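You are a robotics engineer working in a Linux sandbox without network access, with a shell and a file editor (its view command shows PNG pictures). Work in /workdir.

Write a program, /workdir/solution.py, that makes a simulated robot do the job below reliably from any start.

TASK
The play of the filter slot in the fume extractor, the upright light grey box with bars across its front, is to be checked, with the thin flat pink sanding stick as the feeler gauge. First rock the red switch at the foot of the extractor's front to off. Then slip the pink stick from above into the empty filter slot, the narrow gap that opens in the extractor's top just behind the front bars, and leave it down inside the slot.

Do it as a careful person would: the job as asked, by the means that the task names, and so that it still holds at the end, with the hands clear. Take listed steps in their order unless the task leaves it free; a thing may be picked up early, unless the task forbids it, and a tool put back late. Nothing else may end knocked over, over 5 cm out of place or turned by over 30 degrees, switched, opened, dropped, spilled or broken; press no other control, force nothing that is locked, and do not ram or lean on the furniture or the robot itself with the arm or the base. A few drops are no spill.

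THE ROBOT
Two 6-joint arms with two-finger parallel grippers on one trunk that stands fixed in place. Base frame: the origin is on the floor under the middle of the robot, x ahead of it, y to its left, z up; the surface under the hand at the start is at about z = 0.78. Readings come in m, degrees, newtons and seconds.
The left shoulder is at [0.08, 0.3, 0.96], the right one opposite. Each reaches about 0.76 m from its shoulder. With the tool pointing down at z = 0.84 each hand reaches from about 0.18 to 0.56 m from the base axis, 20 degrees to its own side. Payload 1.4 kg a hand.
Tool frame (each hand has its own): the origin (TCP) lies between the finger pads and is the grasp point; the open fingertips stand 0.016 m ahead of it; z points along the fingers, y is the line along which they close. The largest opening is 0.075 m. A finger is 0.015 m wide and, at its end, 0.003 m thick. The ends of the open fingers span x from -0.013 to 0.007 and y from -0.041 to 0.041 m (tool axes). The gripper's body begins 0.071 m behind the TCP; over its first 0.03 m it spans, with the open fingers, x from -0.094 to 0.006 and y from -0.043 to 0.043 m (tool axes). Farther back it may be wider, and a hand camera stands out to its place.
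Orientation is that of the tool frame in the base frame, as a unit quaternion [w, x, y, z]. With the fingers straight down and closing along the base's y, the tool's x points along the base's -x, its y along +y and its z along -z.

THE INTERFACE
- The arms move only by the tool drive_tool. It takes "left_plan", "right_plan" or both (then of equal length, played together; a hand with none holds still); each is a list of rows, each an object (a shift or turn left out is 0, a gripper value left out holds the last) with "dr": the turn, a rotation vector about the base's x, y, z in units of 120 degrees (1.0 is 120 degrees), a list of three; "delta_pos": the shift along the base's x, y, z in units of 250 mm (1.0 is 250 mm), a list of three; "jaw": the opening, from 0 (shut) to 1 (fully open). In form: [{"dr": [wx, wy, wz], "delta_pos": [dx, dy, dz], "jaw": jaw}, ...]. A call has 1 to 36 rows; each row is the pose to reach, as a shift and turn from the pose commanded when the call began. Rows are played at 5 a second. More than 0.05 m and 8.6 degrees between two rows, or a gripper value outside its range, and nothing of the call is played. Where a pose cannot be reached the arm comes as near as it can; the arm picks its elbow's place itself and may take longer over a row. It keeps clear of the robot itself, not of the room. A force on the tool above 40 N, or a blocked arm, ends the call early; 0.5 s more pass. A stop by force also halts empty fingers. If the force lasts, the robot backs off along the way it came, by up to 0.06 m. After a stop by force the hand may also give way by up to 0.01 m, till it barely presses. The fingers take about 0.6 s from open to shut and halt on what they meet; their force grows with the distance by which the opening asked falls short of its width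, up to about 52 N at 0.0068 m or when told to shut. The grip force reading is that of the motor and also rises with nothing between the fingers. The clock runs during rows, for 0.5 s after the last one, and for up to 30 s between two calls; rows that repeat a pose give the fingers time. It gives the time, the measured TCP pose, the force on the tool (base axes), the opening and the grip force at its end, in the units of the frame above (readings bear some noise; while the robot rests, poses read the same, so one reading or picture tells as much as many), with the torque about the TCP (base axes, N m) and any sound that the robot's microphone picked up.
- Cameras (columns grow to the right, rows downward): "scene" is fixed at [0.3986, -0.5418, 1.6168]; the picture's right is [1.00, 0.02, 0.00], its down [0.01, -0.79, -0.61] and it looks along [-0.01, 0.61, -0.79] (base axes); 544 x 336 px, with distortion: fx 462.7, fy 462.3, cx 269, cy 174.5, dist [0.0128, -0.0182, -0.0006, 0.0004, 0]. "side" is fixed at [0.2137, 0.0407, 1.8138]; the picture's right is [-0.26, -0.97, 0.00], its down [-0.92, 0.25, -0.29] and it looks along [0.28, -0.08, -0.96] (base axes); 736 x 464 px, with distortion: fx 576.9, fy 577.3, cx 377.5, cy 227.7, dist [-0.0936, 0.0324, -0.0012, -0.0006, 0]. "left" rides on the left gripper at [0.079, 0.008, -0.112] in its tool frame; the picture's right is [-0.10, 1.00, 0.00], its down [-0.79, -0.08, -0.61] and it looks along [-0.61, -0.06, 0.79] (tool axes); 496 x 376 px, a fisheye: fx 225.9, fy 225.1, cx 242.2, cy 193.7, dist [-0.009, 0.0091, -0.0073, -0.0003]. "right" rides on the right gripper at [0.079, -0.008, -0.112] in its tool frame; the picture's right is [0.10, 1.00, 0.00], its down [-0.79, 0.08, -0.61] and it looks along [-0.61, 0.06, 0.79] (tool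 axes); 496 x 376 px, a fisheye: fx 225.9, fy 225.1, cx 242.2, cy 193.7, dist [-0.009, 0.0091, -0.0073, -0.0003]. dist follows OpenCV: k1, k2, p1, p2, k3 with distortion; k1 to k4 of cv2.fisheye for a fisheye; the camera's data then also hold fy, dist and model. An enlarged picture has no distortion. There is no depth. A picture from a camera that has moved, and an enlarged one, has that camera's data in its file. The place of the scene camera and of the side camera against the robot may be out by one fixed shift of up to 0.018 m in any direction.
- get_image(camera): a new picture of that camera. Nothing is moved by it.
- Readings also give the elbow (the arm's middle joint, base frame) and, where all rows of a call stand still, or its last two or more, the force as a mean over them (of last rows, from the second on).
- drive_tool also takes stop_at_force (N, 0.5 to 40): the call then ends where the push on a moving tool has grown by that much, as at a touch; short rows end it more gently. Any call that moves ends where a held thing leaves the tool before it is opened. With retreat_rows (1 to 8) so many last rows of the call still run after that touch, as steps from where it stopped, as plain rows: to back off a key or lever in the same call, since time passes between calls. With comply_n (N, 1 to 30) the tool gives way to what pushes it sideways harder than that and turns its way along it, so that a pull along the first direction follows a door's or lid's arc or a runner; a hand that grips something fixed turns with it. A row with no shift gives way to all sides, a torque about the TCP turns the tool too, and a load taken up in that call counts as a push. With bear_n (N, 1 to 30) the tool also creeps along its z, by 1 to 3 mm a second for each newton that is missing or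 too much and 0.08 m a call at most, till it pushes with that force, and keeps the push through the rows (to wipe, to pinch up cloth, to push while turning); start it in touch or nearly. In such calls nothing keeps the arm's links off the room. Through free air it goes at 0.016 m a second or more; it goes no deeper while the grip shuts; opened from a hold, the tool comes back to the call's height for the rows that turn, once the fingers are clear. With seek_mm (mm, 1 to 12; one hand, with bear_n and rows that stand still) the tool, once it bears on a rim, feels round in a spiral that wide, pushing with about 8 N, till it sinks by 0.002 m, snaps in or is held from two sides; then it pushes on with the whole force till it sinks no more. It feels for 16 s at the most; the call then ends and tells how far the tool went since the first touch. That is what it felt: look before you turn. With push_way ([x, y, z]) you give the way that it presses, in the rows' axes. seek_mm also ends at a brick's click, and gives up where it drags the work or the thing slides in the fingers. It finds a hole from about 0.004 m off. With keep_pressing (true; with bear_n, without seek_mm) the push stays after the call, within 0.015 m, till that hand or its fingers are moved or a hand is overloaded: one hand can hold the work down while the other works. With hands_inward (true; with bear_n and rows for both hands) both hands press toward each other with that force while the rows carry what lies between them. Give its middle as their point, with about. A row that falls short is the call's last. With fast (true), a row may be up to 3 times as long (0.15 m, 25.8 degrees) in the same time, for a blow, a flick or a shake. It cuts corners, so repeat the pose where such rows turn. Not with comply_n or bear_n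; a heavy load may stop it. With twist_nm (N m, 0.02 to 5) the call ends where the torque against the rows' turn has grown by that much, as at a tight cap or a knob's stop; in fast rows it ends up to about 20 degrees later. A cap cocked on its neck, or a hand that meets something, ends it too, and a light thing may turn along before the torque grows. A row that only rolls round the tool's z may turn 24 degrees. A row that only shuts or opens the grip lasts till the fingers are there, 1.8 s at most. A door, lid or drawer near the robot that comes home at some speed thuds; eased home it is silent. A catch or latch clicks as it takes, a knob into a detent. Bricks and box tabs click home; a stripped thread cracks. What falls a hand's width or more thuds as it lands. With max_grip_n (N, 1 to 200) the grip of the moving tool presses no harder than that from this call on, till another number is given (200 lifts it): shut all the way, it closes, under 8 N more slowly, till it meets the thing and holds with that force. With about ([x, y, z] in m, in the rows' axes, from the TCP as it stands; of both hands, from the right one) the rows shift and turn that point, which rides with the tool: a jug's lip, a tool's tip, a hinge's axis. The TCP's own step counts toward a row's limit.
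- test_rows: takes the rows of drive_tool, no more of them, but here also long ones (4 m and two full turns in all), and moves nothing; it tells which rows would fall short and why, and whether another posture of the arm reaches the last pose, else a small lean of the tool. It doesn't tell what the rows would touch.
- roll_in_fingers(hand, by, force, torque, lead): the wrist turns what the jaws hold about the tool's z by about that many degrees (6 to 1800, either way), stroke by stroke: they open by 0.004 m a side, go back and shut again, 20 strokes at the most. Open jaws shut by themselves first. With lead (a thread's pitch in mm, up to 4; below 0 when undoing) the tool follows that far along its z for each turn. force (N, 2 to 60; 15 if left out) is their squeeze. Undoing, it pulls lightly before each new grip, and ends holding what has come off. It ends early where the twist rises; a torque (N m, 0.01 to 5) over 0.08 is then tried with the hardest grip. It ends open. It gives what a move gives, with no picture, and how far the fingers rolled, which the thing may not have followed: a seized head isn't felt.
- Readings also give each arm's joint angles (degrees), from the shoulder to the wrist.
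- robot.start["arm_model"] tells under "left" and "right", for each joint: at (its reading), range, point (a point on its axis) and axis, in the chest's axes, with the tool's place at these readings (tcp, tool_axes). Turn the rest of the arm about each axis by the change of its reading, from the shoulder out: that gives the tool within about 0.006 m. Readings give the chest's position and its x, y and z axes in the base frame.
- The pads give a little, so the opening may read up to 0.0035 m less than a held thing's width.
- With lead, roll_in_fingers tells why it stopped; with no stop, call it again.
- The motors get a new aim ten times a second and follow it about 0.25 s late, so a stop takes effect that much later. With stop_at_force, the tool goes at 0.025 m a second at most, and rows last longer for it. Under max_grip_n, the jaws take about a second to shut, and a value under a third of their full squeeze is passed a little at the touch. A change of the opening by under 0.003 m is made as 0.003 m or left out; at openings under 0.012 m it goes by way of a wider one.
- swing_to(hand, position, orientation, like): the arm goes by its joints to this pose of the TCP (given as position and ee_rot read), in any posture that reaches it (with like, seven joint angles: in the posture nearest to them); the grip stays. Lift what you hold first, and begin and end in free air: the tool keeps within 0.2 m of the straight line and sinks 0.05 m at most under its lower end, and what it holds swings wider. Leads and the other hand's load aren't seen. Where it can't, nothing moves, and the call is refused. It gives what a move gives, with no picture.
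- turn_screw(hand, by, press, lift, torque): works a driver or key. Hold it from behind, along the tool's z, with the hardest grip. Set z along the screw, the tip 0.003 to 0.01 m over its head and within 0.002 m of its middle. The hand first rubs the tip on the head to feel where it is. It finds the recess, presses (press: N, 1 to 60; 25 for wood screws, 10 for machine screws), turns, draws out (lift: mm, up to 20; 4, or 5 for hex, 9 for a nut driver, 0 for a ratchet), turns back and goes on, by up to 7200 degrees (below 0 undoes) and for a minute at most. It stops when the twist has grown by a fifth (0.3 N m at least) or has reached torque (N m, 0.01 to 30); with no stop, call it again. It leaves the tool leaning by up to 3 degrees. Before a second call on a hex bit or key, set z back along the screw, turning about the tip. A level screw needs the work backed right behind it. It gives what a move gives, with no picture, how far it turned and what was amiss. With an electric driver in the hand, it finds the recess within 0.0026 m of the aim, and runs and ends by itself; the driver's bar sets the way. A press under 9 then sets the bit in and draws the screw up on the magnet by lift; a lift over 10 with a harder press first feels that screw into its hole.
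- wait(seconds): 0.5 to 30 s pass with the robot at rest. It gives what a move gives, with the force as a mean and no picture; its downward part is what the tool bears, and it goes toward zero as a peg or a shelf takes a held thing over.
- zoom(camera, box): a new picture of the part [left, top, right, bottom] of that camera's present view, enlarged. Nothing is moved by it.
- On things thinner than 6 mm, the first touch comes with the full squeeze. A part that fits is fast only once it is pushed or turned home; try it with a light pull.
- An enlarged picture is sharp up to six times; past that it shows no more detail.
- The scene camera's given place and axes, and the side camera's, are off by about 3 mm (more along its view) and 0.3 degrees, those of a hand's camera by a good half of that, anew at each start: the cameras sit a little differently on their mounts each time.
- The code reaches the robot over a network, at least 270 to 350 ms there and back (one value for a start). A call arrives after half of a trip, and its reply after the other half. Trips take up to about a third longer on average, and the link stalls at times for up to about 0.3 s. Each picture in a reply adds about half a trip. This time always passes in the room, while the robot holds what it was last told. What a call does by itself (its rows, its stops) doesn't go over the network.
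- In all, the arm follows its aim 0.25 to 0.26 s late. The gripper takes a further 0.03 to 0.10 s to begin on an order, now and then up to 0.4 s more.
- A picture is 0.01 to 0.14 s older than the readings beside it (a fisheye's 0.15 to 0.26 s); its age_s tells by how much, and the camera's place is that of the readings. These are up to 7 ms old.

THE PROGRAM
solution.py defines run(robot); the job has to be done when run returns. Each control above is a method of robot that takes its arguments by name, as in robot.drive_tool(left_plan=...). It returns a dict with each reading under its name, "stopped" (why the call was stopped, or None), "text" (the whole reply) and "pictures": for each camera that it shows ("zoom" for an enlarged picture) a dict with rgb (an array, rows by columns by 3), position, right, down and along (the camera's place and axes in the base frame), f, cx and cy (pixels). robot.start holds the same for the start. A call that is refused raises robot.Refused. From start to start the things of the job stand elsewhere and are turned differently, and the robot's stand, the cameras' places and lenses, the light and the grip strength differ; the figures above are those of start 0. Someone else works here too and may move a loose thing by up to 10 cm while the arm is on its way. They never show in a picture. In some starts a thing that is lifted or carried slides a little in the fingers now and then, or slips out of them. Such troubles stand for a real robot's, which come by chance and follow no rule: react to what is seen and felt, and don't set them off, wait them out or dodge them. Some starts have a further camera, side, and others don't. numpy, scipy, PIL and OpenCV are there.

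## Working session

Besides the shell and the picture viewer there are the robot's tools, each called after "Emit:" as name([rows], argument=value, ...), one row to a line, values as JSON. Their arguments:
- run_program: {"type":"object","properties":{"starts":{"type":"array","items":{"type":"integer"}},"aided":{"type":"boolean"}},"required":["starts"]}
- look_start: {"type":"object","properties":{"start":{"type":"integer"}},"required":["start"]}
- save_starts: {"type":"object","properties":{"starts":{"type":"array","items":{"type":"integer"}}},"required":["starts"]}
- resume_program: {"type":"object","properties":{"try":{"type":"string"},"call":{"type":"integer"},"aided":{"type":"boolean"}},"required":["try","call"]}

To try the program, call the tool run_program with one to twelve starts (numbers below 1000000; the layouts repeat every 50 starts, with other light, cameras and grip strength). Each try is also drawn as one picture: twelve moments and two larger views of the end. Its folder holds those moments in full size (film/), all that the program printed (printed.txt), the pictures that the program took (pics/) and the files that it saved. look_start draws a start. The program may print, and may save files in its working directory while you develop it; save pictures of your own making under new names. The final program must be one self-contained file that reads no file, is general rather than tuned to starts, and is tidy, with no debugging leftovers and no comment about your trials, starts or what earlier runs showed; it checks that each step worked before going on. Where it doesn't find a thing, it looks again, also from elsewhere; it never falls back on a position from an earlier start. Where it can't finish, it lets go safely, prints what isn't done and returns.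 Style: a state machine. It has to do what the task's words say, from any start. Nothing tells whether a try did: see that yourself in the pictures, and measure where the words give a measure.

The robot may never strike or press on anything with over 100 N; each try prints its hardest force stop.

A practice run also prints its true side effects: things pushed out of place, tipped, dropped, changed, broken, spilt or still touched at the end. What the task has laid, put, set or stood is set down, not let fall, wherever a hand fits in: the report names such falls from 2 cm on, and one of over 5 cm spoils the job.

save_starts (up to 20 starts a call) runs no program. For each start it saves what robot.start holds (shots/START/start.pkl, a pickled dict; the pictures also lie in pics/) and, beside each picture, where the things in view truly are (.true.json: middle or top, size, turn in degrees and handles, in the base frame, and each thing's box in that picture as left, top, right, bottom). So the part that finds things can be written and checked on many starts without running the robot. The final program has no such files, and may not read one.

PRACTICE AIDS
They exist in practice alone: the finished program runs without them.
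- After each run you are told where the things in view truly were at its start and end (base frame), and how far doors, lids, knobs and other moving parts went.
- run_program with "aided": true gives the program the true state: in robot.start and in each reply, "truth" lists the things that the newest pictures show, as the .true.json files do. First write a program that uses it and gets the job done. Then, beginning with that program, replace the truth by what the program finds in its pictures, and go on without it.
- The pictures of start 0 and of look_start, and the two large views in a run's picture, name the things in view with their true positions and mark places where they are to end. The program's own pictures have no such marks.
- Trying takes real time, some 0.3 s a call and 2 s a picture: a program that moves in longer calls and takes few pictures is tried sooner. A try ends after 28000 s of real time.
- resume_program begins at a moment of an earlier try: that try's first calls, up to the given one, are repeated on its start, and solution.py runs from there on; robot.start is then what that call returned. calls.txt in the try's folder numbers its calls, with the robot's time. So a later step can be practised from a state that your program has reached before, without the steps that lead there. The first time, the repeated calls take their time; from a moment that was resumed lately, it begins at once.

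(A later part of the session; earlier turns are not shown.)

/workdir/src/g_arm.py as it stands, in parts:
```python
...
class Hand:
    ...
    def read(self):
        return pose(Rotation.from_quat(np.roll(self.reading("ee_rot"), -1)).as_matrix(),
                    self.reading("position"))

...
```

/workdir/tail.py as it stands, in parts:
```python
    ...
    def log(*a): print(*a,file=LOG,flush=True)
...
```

View /workdir/runs/012_start22/film.png

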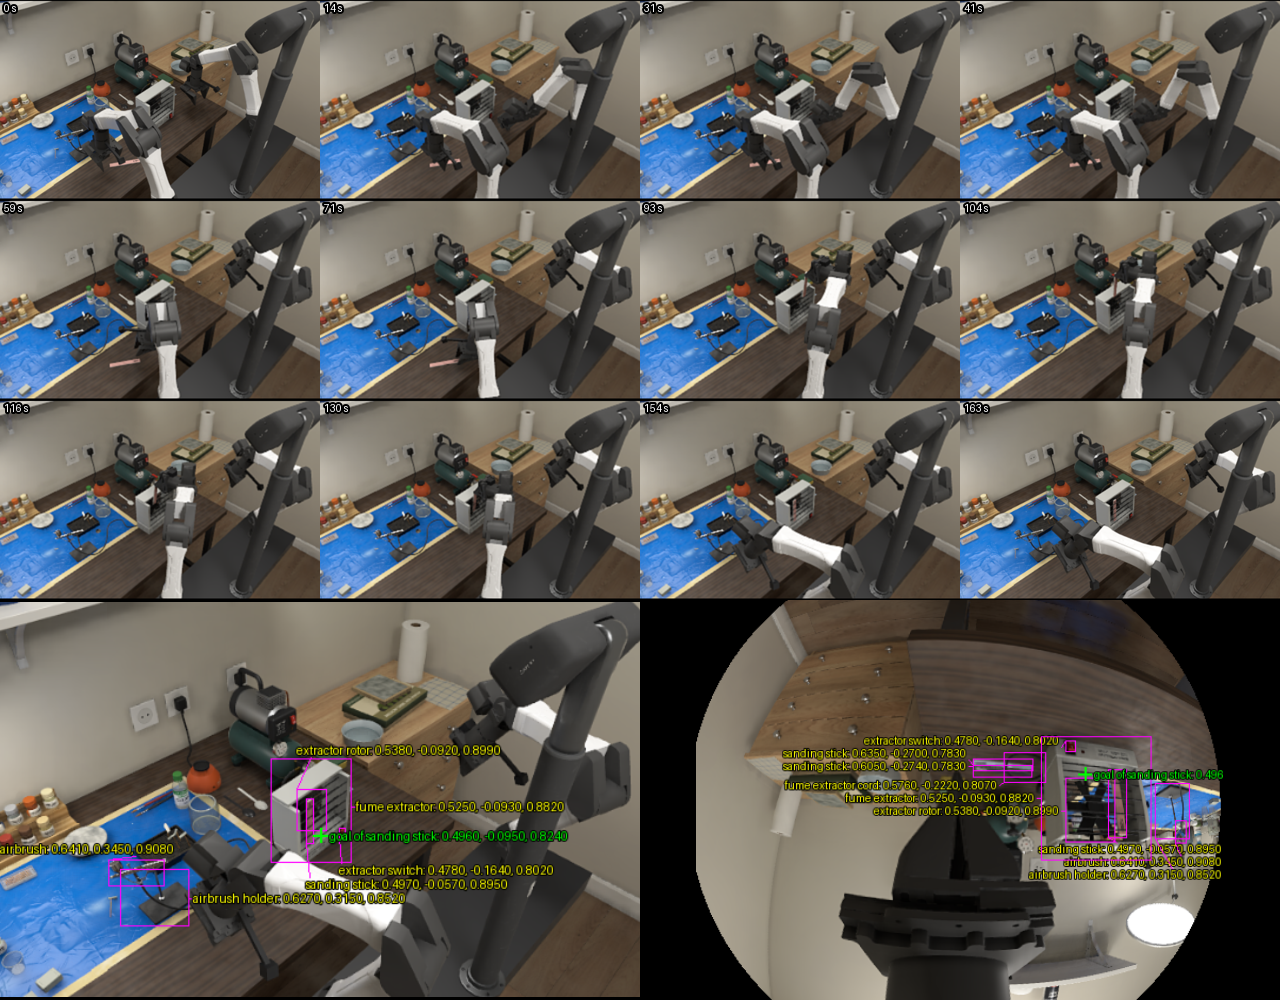

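```bash
cd /workdir && sed -n '/== switch_off/,/== seek_stick/p;/== bring/,/== check/p' runs/012_start22/log.txt | cut -c1-170; python3 - <<'EOF'
import pickle
D=pickle.load(open('/workdir/runs/012_start22/views.pkl','rb'))
for k,d in enumerate(D):
    e=[t for t in d['truth'] if t['name']=='fume extractor']
    print(k,d['tag'],e[0]['centre'] if e else None, end=' | ')
EOF
```

```text
== switch_off 
  14s r n16 tip [-125.1  -65.8   79.8] F [1.8 1.1 1.4] w 0.0 g 36  
  look 1 r  TRUE [-84.1 306.8   3. ] yaw -125.0 tilt 0 foot 0
    fix [-13.3   8.3  -2.2] [ 2.8 -1.3  0.3]
  17s r n4 tip [-101.4  -71.8   36.5] F [-3.5 -1.4  1.7] w 0.0 g 36  
  look 2 r  TRUE [-84.1 306.8   3. ] yaw -125.0 tilt 0 foot 0
    fix [-11.3  12.8  -5.3] [ 2.8 -1.9  0.6]
  look 3 r [162, 93, 252, 183] TRUE [-84.1 306.8   3. ] yaw -125.0 tilt 0 foot 0
    rocker 11
  21s r n3 tip [-79.3 -67.6  12.7] F [-2.9 -0.6  1.7] w 0.0 g 36  
  look 4 r  TRUE [-84.1 306.8   3. ] yaw -125.0 tilt 0 foot 0
    fix [-11.6  14.   -5.6] [ 2.6 -1.9  0.3]
  23s r n2 tip [-76.1 -69.8  12.6] F [-2.7 -0.8  1.5] w 0.0 g 36  
  24s r n2 tip [-71.6 -68.1  15.2] F [0.  0.9 2.2] w 0.0 g 36  
  26s r n2 tip [-69.5 -69.7  12.5] F [-3.3 -1.5  2.4] w 0.0 g 36  
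  27s r n2 tip [-64.3 -68.4  14.6] F [-2.3 -0.6  1.2] w 0.0 g 36  
  28s r n2 tip [-61.2 -68.9  12.2] F [-3.1 -1.   1.5] w 0.0 g 36  
  30s r n2 tip [-58.8 -68.6  11.2] F [-3.9 -0.8  1.4] w 0.0 g 36  
  31s r n2 tip [-56.2 -68.8   9.6] F [-2.5 -1.2  1.1] w 0.0 g 36  
  32s r n2 tip [-55.8 -69.1   9.2] F [-3.6 -0.4  1.1] w 0.0 g 36  
  34s r n2 tip [-55.7 -69.    9.1] F [-4.9 -0.3  0.1] w 0.0 g 36  
  35s r n2 tip [-55.4 -69.    8.7] F [-4.3 -1.5  0.5] w 0.0 g 36  
  36s r n2 tip [-54.5 -69.3   8. ] F [-5.1 -1.8  0.1] w 0.0 g 36  
  37s r n2 tip [-53.9 -69.2   7.7] F [-4.7 -1.9  0. ] w 0.0 g 36  
  38s r n2 tip [-53.4 -69.2   7.1] F [-4.1 -2.1  0.1] w 0.0 g 36  
  40s r n2 tip [-51.  -69.5   6.7] F [-5.3 -0.7  0.6] w 0.0 g 36   heard: click
  41s r n3 tip [-68.9 -68.3  29.8] F [ 3.1  1.7 -2.2] w 0.0 g 36  
  43s r n3 tip [-94.7 -68.5  41.3] F [ 3.8  0.9 -3. ] w 0.0 g 36  
  look 5 r  TRUE [-85.1 306.9   3. ] yaw -125.0 tilt 0 foot 0
    fix [-11.3  11.3  -3.7] [ 2.4 -0.9  0.2]
  look 6 r [173, 96, 263, 186] TRUE [-85.1 306.9   3. ] yaw -125.0 tilt 0 foot 0
    rocker -8
  49s r n19 tip [-280.8 -253.3  216.8] F [ 0.   1.1 -1.5] w 0.0 g 36  
== seek_stick 
== bring_to_slot 
  85s l n28 tip [-106.3   41.3  214.4] F [-0.6  3.8 -3.1] w 18.2 g 50 foot [-108.9   43.    84.9] ax [ -0.9   1.3 -57.3] 
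  look 13 l  TRUE [-106.8   44.7  166. ] yaw 0.0 tilt 87 foot 96
    fix [-24.4   3.6   0.5] [-3.6 -1.5  3.5]
  look 14 l [182, 0, 279, 211] TRUE [-106.9   43.7  166. ] yaw 1.0 tilt 87 foot 96
    load tip [-59.5  -1.7   3.3] lean 11.9 side 0.9 centre [-103.7   45.4  167.1] ax [ -7.    0.2 -56.9]
  88s l n3 tip [-91.2  38.7 245.9] F [ 2.2 -3.8  1. ] w 18.2 g 50 foot [-86.9  35.5 116.4] ax [  0.4  -0.7 -57.3] 
  89s l n2 tip [-91.8  41.4 241.9] F [ 1.2 -1.6 -0.7] w 18.2 g 50 foot [-87.7  39.  112.4] ax [  0.4  -0.3 -57.3] 
  look 15 l  TRUE [-93.   40.9 182. ] yaw 173.0 tilt 95 foot 112
    fix [-24.7   6.    2.7] [-3.7 -0.4  3.9]
  93s l n8 tip [-91.9  43.4 373.2] F [-0.5  2.9 -2.6] w 18.2 g 50 foot [-88.2  40.6 243.7] ax [  0.2  -0.5 -57.3] 
  look 16 l  TRUE [-93.1  38.9 312. ] yaw 171.0 tilt 96 foot 242
  look 17 l [183, 0, 279, 212] TRUE [-93.1  38.9 312. ] yaw 171.0 tilt 96 foot 242
    load tip [-56.5  -1.9   5.8] lean 13.1 side 0.7 centre [-84.8  40.8 316.9] ax [  1.4  -0.7 -57.3]
  96s l n4 tip [-37.8  46.1 373.5] F [-3.1  3.4 -3. ] w 18.2 g 50 foot [-32.   45.6 247. ] ax [  0.    0.6 -57.3] 
== lower 
  97s l n2 tip [-34.1  39.2 373.8] F [-2.2  0.3  0.7] w 18.2 g 50 foot [-28.1  37.  247.2] ax [  0.1  -0.1 -57.3] 
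  98s l n2 tip [-32.9  39.5 360.5] F [ 0.2 -1.2  1. ] w 18.2 g 50 foot [-27.9  38.6 233.9] ax [ -0.4   0.5 -57.3] 
  100s l n2 tip [-33.4  41.5 346.6] F [ 4.5 -6.3  0.6] w 18.2 g 50 foot [-28.3  40.8 220.1] ax [ -0.3   0.5 -57.3] 
  101s l n2 tip [-34.2  41.9 346.4] F [ 4.7 -7.7  1.8] w 18.2 g 50 foot [-28.2  39.2 219.9] ax [  0.1  -0.3 -57.3] 
  look 18 l  TRUE [-36.9  41.  286. ] yaw 177.0 tilt 95 foot 216
  look 19 l [183, 0, 279, 212] TRUE [-36.9  41.  286. ] yaw 177.0 tilt 95 foot 216
    load tip [-56.4  -2.1   6.8] lean 12.8 side 0.7 centre [-27.6  39.5 290.1] ax [ -0.2  -0.4 -57.3]
  104s l n2 tip [-34.4  41.5 343.8] F [ 2.  -4.4  2.2] w 18.2 g 50 foot [-27.7  39.  217.4] ax [ -0.1  -0.2 -57.3] 
  105s l n2 tip [-35.5  42.2 337.3] F [ 1.8 -2.4  0.2] w 18.2 g 50 foot [-28.9  39.7 210.9] ax [ -0.1  -0.1 -57.3] 
  106s l n2 tip [-35.3  42.7 328.2] F [ 2.6 -4.7  1.5] w 18.2 g 50 foot [-29.   40.8 201.7] ax [ -0.2   0.1 -57.3] 
  108s l n2 tip [-35.3  42.8 320.3] F [ 3.7 -4.8  1.9] w 18.2 g 50 foot [-27.4  40.3 194. ] ax [  0.5  -0.2 -57.3] 
  109s l n2 tip [-35.4  42.4 319.6] F [ 1.1 -2.3  0.3] w 18.2 g 50 foot [-27.8  40.  193.3] ax [  0.3  -0.1 -57.3] 
  look 20 l  TRUE [-35.7  43.9 260. ] yaw -182.0 tilt 96 foot 190
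  look 21 l [183, 0, 279, 212] TRUE [-35.7  43.9 260. ] yaw -182.0 tilt 96 foot 190
    load tip [-56.4  -2.1   6.6] lean 12.6 side 0.6 centre [-28.6  40.1 263.3] ax [  0.2  -0.2 -57.3]
  112s l n2 tip [-36.3  42.3 310.1] F [-1.1  1.1 -0.1] w 18.2 g 51 foot [-29.8  40.4 183.8] ax [ -0.    0.1 -57.3] 
  113s l n2 tip [-34.8  42.9 305.1] F [ 0.2 -2.4  1.3] w 18.2 g 50 foot [-27.8  40.3 178.8] ax [  0.2  -0.2 -57.3] 
  114s l n2 tip [-35.2  42.5 298.2] F [-0.6  0.5 -0.3] w 18.2 g 50 foot [-28.1  39.5 171.9] ax [  0.2  -0.4 -57.3] 
  116s l n2 tip [-35.5  41.9 295. ] F [-0.9  0.8  0.3] w 18.2 g 50 foot [-29.   39.6 168.7] ax [ -0.   -0.1 -57.3] 
  117s l n2 tip [-35.2  42.8 290.5] F [-1.4  0.1  1.6] w 18.2 g 50 foot [-29.1  41.1 164.1] ax [ -0.2   0.2 -57.3] 
  look 22 l  TRUE [-36.7  44.  231. ] yaw -179.0 tilt 95 foot 161
    fix [-31.2   3.9   3.3] [-2.8 -2.2  5. ]
  look 23 l [181, 0, 278, 212] TRUE [-36.7  44.  231. ] yaw -179.0 tilt 95 foot 161
    load tip [-56.4  -2.1   8. ] lean 10.0 side 0.6 centre [-34.8  40.8 235.1] ax [ -1.    1.  -57.3]
  120s l n2 tip [-38.4  41.5 284. ] F [ 0.  -1.3  0.5] w 18.2 g 50 foot [-30.7  41.3 157.6] ax [ -0.2   0.9 -57.3] 
  121s l n2 tip [-35.5  41.4 277.6] F [-2.4  1.2  1.2] w 18.2 g 50 foot [-26.8  38.3 151.3] ax [  0.3  -0.4 -57.3] 
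  123s l n2 tip [-36.3  41.7 274.2] F [ 0.7 -0.5  1.9] w 18.2 g 50 foot [-27.6  38.8 147.9] ax [  0.3  -0.4 -57.3] 
  124s l n2 tip [-37.5  43.  264.8] F [-0.2  0.2  0.3] w 18.2 g 50 foot [-29.7  41.2 138.4] ax [ -0.1   0.1 -57.3] 
  125s l n2 tip [-36.5  42.3 255.1] F [-0.2 -0.2  2. ] w 18.2 g 50 foot [-28.2  40.3 128.7] ax [  0.1   0.1 -57.3] 
  126s l n2 tip [-36.4  42.1 252.5] F [-0.2 -0.7  1.9] w 18.2 g 50 foot [-28.4  39.6 126.1] ax [ -0.   -0.2 -57.3] 
  look 24 l  TRUE [-30.8  43.7 193. ] yaw 168.0 tilt 96 foot 123
    fix [-32.7   8.6   4.1] [-3.  -2.8  3.9]
  look 25 l [180, 0, 279, 212] TRUE [-30.8  43.7 193. ] yaw 168.0 tilt 96 foot 123
    load tip [-56.4  -2.    6.3] lean 10.6 side 0.5 centre [-29.7  43.9 197.2] ax [  1.3  -0.6 -57.3]
  130s l n2 tip [-35.5  42.4 247.9] F [-3.8  5.7 -1.5] w 18.2 g 50 foot [-30.   40.7 121.4] ax [ -0.4   0.2 -57.3] 
  131s l n2 tip [-34.   39.6 243.2] F [ 0.  -0.4  1.7] w 18.2 g 50 foot [-27.3  36.1 116.9] ax [  0.2  -0.7 -57.3] 
  132s l n2 tip [-34.5  42.1 234. ] F [-0.6  0.8  1.5] w 18.2 g 50 foot [-28.4  40.4 107.7] ax [ -0.1   0.1 -57.3] 
  133s l n2 tip [-34.5  43.1 225.5] F [ 0.1 -1.1  1.9] w 18.2 g 50 foot [-28.7  41.8  99.1] ax [ -0.2   0.3 -57.3] 
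  135s l n2 tip [-35.1  42.7 216.9] F [-0.3 -0.1  1.2] w 18.2 g 50 foot [-28.5  40.3  90.5] ax [  0.1  -0.1 -57.3] 
  136s l n2 tip [-34.7  42.5 207.1] F [-0.3  0.   1.7] w 18.2 g 50 foot [-28.1  40.2  80.7] ax [  0.1  -0.1 -57.3] 
  look 26 l  TRUE [-28.9  40.6 146. ] yaw 171.0 tilt 95 foot 76
    fix [-34.4   8.8   1.4] [-2.9 -4.9  3.8]
  look 27 l [180, 0, 279, 212] TRUE [-28.9  40.6 146. ] yaw 171.0 tilt 95 foot 76
    load tip [-56.4  -1.8   1.5] lean 13.1 side 0.4 centre [-30.2  40.8 148.9] ax [  4.7  -0.4 -57.1]
  139s l n2 tip [-30.7  42.9 193.7] F [-2.6  3.4 -0.7] w 18.2 g 50 foot [-29.3  41.6  67.3] ax [ -0.    0.3 -57.3] 
  141s l n2 tip [-30.1  41.3 186.4] F [-0.1 -2.   0.3] w 18.2 g 50 foot [-29.1  39.8  60.1] ax [ -0.2   0.1 -57.3] 
  look 28 l  TRUE [-26.   38.4 127. ] yaw 127.0 tilt 90 foot 57
    fix [-30.8   8.8   1.2] [-3.2 -3.6  3.7]
== let_go 
  144s l n4 tip [-26.8  40.5 185.8] F [-2.2  3.3  0.4] w 34.0 g 0  
  146s l n7 tip [-25.8  39.6 204.6] F [ 0.2  0.2 -2.3] w 34.0 g 0  
  148s l n6 tip [-104.3   37.4  221.3] F [ 1.5 -0.5 -0.6] w 34.0 g 0  
== check 
0 seek_extractor [0.524, -0.093, 0.882] | 1 switch_off [0.524, -0.093, 0.882] | 2 switch_off [0.524, -0.093, 0.882] | 3 switch_off [0.524, -0.093, 0.882] | 4 switch_off [0.524, -0.093, 0.882] | 5 switch_off [0.525, -0.093, 0.882] | 6 switch_off [0.525, -0.093, 0.882] | 7 seek_stick [0.525, -0.093, 0.882] | 8 close_in [0.525, -0.093, 0.882] | 9 close_in [0.525, -0.093, 0.882] | 10 close_in [0.525, -0.093, 0.882] | 11 take [0.525, -0.093, 0.882] | 12 take [0.525, -0.093, 0.882] | 13 bring_to_slot [0.525, -0.093, 0.882] | 14 bring_to_slot [0.525, -0.093, 0.882] | 15 bring_to_slot [0.525, -0.093, 0.882] | 16 bring_to_slot [0.525, -0.093, 0.882] | 17 bring_to_slot [0.525, -0.093, 0.882] | 18 lower [0.525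, -0.093, 0.882] | 19 lower [0.525, -0.093, 0.882] | 20 lower [0.525, -0.093, 0.882] | 21 lower [0.525, -0.093, 0.882] | 22 lower [0.525, -0.093, 0.882] | 23 lower [0.525, -0.093, 0.882] | 24 lower [0.525, -0.093, 0.882] | 25 lower [0.525, -0.093, 0.882] | 26 lower [0.525, -0.093, 0.882] | 27 lower [0.525, -0.093, 0.882] | 28 lower [0.525, -0.093, 0.882] | 29 check [0.525, -0.093, 0.882] | 30 check [0.525, -0.093, 0.882] | 31 check [0.525, -0.093, 0.882] | 32 check [0.525, -0.093, 0.882] | 
```

```bash
cd /workdir && cat > trouble.py <<'EOF'
import sys,glob,re
import numpy as np
for d in sorted(glob.glob(f'/workdir/runs/{sys.argv[1]}_start*'),key=lambda d:(d.split('_start')[0],int(d.split('start')[1]))):
    try: L=open(d+'/log.txt').read().split('\n')
    except: continue
    T=[];loads=[];took=False
    for l in L:
        if l.startswith('== take'): took=True
        m=re.search(r'TRUE \[(.*?)\] yaw (\S+)',l)
        if m and not took: T.append([float(x) for x in m.group(1).split()][:2])
        m=re.search(r'load tip \[(.*?)\] lean (\S+)',l)
        if m:
            v=[float(x) for x in m.group(1).split()];loads.append(f'{v[0]:.0f}/{v[2]:.0f}/{float(m.group(2)):.0f}')
    T=np.array(T)
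    print(d.split('/')[-1],'moved %.0f'%np.abs(T-T[0]).max() if len(T) else '',' '.join(loads[:12]))
EOF
python3 trouble.py '01[012]'
```

```text
010_start1 moved 0 -62/-2/17 -62/2/15 -60/3/16 -61/3/16 -61/3/16 -61/4/15 -61/4/14 -61/0/16
010_start3 moved 1 
010_start5 moved 0 -56/0/15 -56/2/14 -56/3/14 -55/4/14 -55/4/14 -55/3/14 -55/3/13 -55/0/15
010_start9 moved 0 58/2/-39 -59/3/17 -59/5/15 -59/6/15 -59/6/16 -59/6/15 -59/6/15 -59/6/15 -59/3/16
010_start16 moved 0 58/-1/-39 -56/-2/15 -56/2/12 -54/4/13 -55/4/14 -55/4/14 -55/4/12 -55/4/12 -55/-0/14
010_start18 moved 0 1/3/15 -59/-1/16 -59/2/13 -57/5/13 -57/4/13 -57/4/13 -57/5/12 -57/4/12 -57/0/14
011_start0 moved 0 2/-1/0 -55/0/16 -55/3/14 -54/5/15 -54/5/15 -54/6/14 -54/6/13 -54/5/13 -54/1/16
011_start2 moved 0 -3/-1/1 -58/1/16 -58/4/14 -58/4/15 -58/4/15 -58/4/15 -58/5/14 -58/5/13 -58/2/15
011_start3 moved 0 6/3/-41 -61/-1/18 -61/-3/16 -60/4/14 -60/4/15 -60/3/15 -60/5/12 -60/5/12 -60/-3/16
011_start4 moved 0 -1/-0/-16 -61/-2/17 -61/0/15 -60/2/16 -60/2/16 -60/2/16 -60/3/14 -60/2/14 -60/-2/16
011_start6 moved 0 -59/-3/14 -59/2/10 -56/5/11 -56/4/12 -56/4/12 -56/5/10 -56/4/10 -56/-1/13
011_start7 moved 0 -57/-2/14 -57/2/11 -55/3/12 -56/2/13 -56/3/13 -56/3/11 -56/3/11 -56/-1/13
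011_start8 moved 0 -59/3/15
011_start10 moved 0 -60/2/17 -58/1/16 -58/4/14 -56/7/14 -57/7/14 -57/7/14 -57/7/13 -57/6/13 -57/2/15
011_start11 moved 0 -2/2/-31 -60/-0/15 -60/1/14 -59/3/14 -59/3/14 -59/3/14 -59/3/13 -59/3/13 -59/-0/15
011_start12 moved 0 -60/3/16 -56/3/16
011_start13 moved 0 -0/-0/-38 -60/3/16 -58/3/16 -59/3/16 -59/4/18 -58/3/16 -58/4/17 -58/3/16 -59/5/17 -60/3/16 -59/3/16 -57/3/16
011_start16 moved 0 58/1/-39 -57/-3/14 -57/2/11 -55/3/12 -56/3/12 -56/3/12 -56/3/11 -56/3/10 -56/-2/13
012_start8 moved 0 -60/2/11 -60/6/8 -58/7/9 -58/8/9 -58/8/8 -58/9/7 -58/8/7 -58/2/10
012_start10 moved 0 -60/1/16 -60/3/14 -58/6/14 -58/6/14 -58/6/14 -58/7/12 -58/6/13 -58/1/15
012_start12 moved 0 -60/2/15 -60/1/15 -58/7/13 -58/8/14 -58/8/13 -58/8/12 -58/8/12 -58/3/14
012_start13 moved 0 2/2/-39 -61/3/15 -61/7/13 -59/9/13 -59/9/13 -59/9/13 -59/10/12 -59/9/12 -59/4/14
012_start14 moved 0 6/3/-30 -59/-0/16 -59/2/15 -58/3/16 -58/4/15 -58/4/15 -58/4/14 -58/4/14 -58/1/15
012_start15 moved 0 -1/2/-31 -60/-1/17 -60/2/15 -59/4/15 -60/3/15 -60/3/15 -60/3/14 -60/3/14 -60/-0/16
012_start17 moved 0 -61/-6/16 -61/-2/14 -60/-1/15 -60/-2/15 -60/-2/15 -60/-2/14 -60/-1/14 -60/-6/16
012_start19 moved 0 -59/0/16 -59/2/14 -58/4/14 -57/4/14 -57/4/14 -57/5/13 -57/4/13 -57/1/15
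012_start21 moved 0 -1/-2/-15 -58/-2/16 -58/1/14 -56/4/13 -57/3/14 -57/3/14 -57/4/12 -57/2/13 -57/-3/16
012_start22 moved 1 -60/-1/15 -60/3/12 -56/6/13 -56/7/13 -56/7/13 -56/8/10 -56/6/11 -56/2/13
012_start23 moved 0 -58/1/4 -58/7/0 -57/2/5 -53/8/1 -53/8/1 -53/10/-1 -53/10/-2 -53/3/3
012_start24 moved 0 0/-1/-2 -56/-0/14 -56/5/10 -53/6/12 -53/6/12 -53/6/12 -53/7/10 -53/6/10 -53/2/12
```

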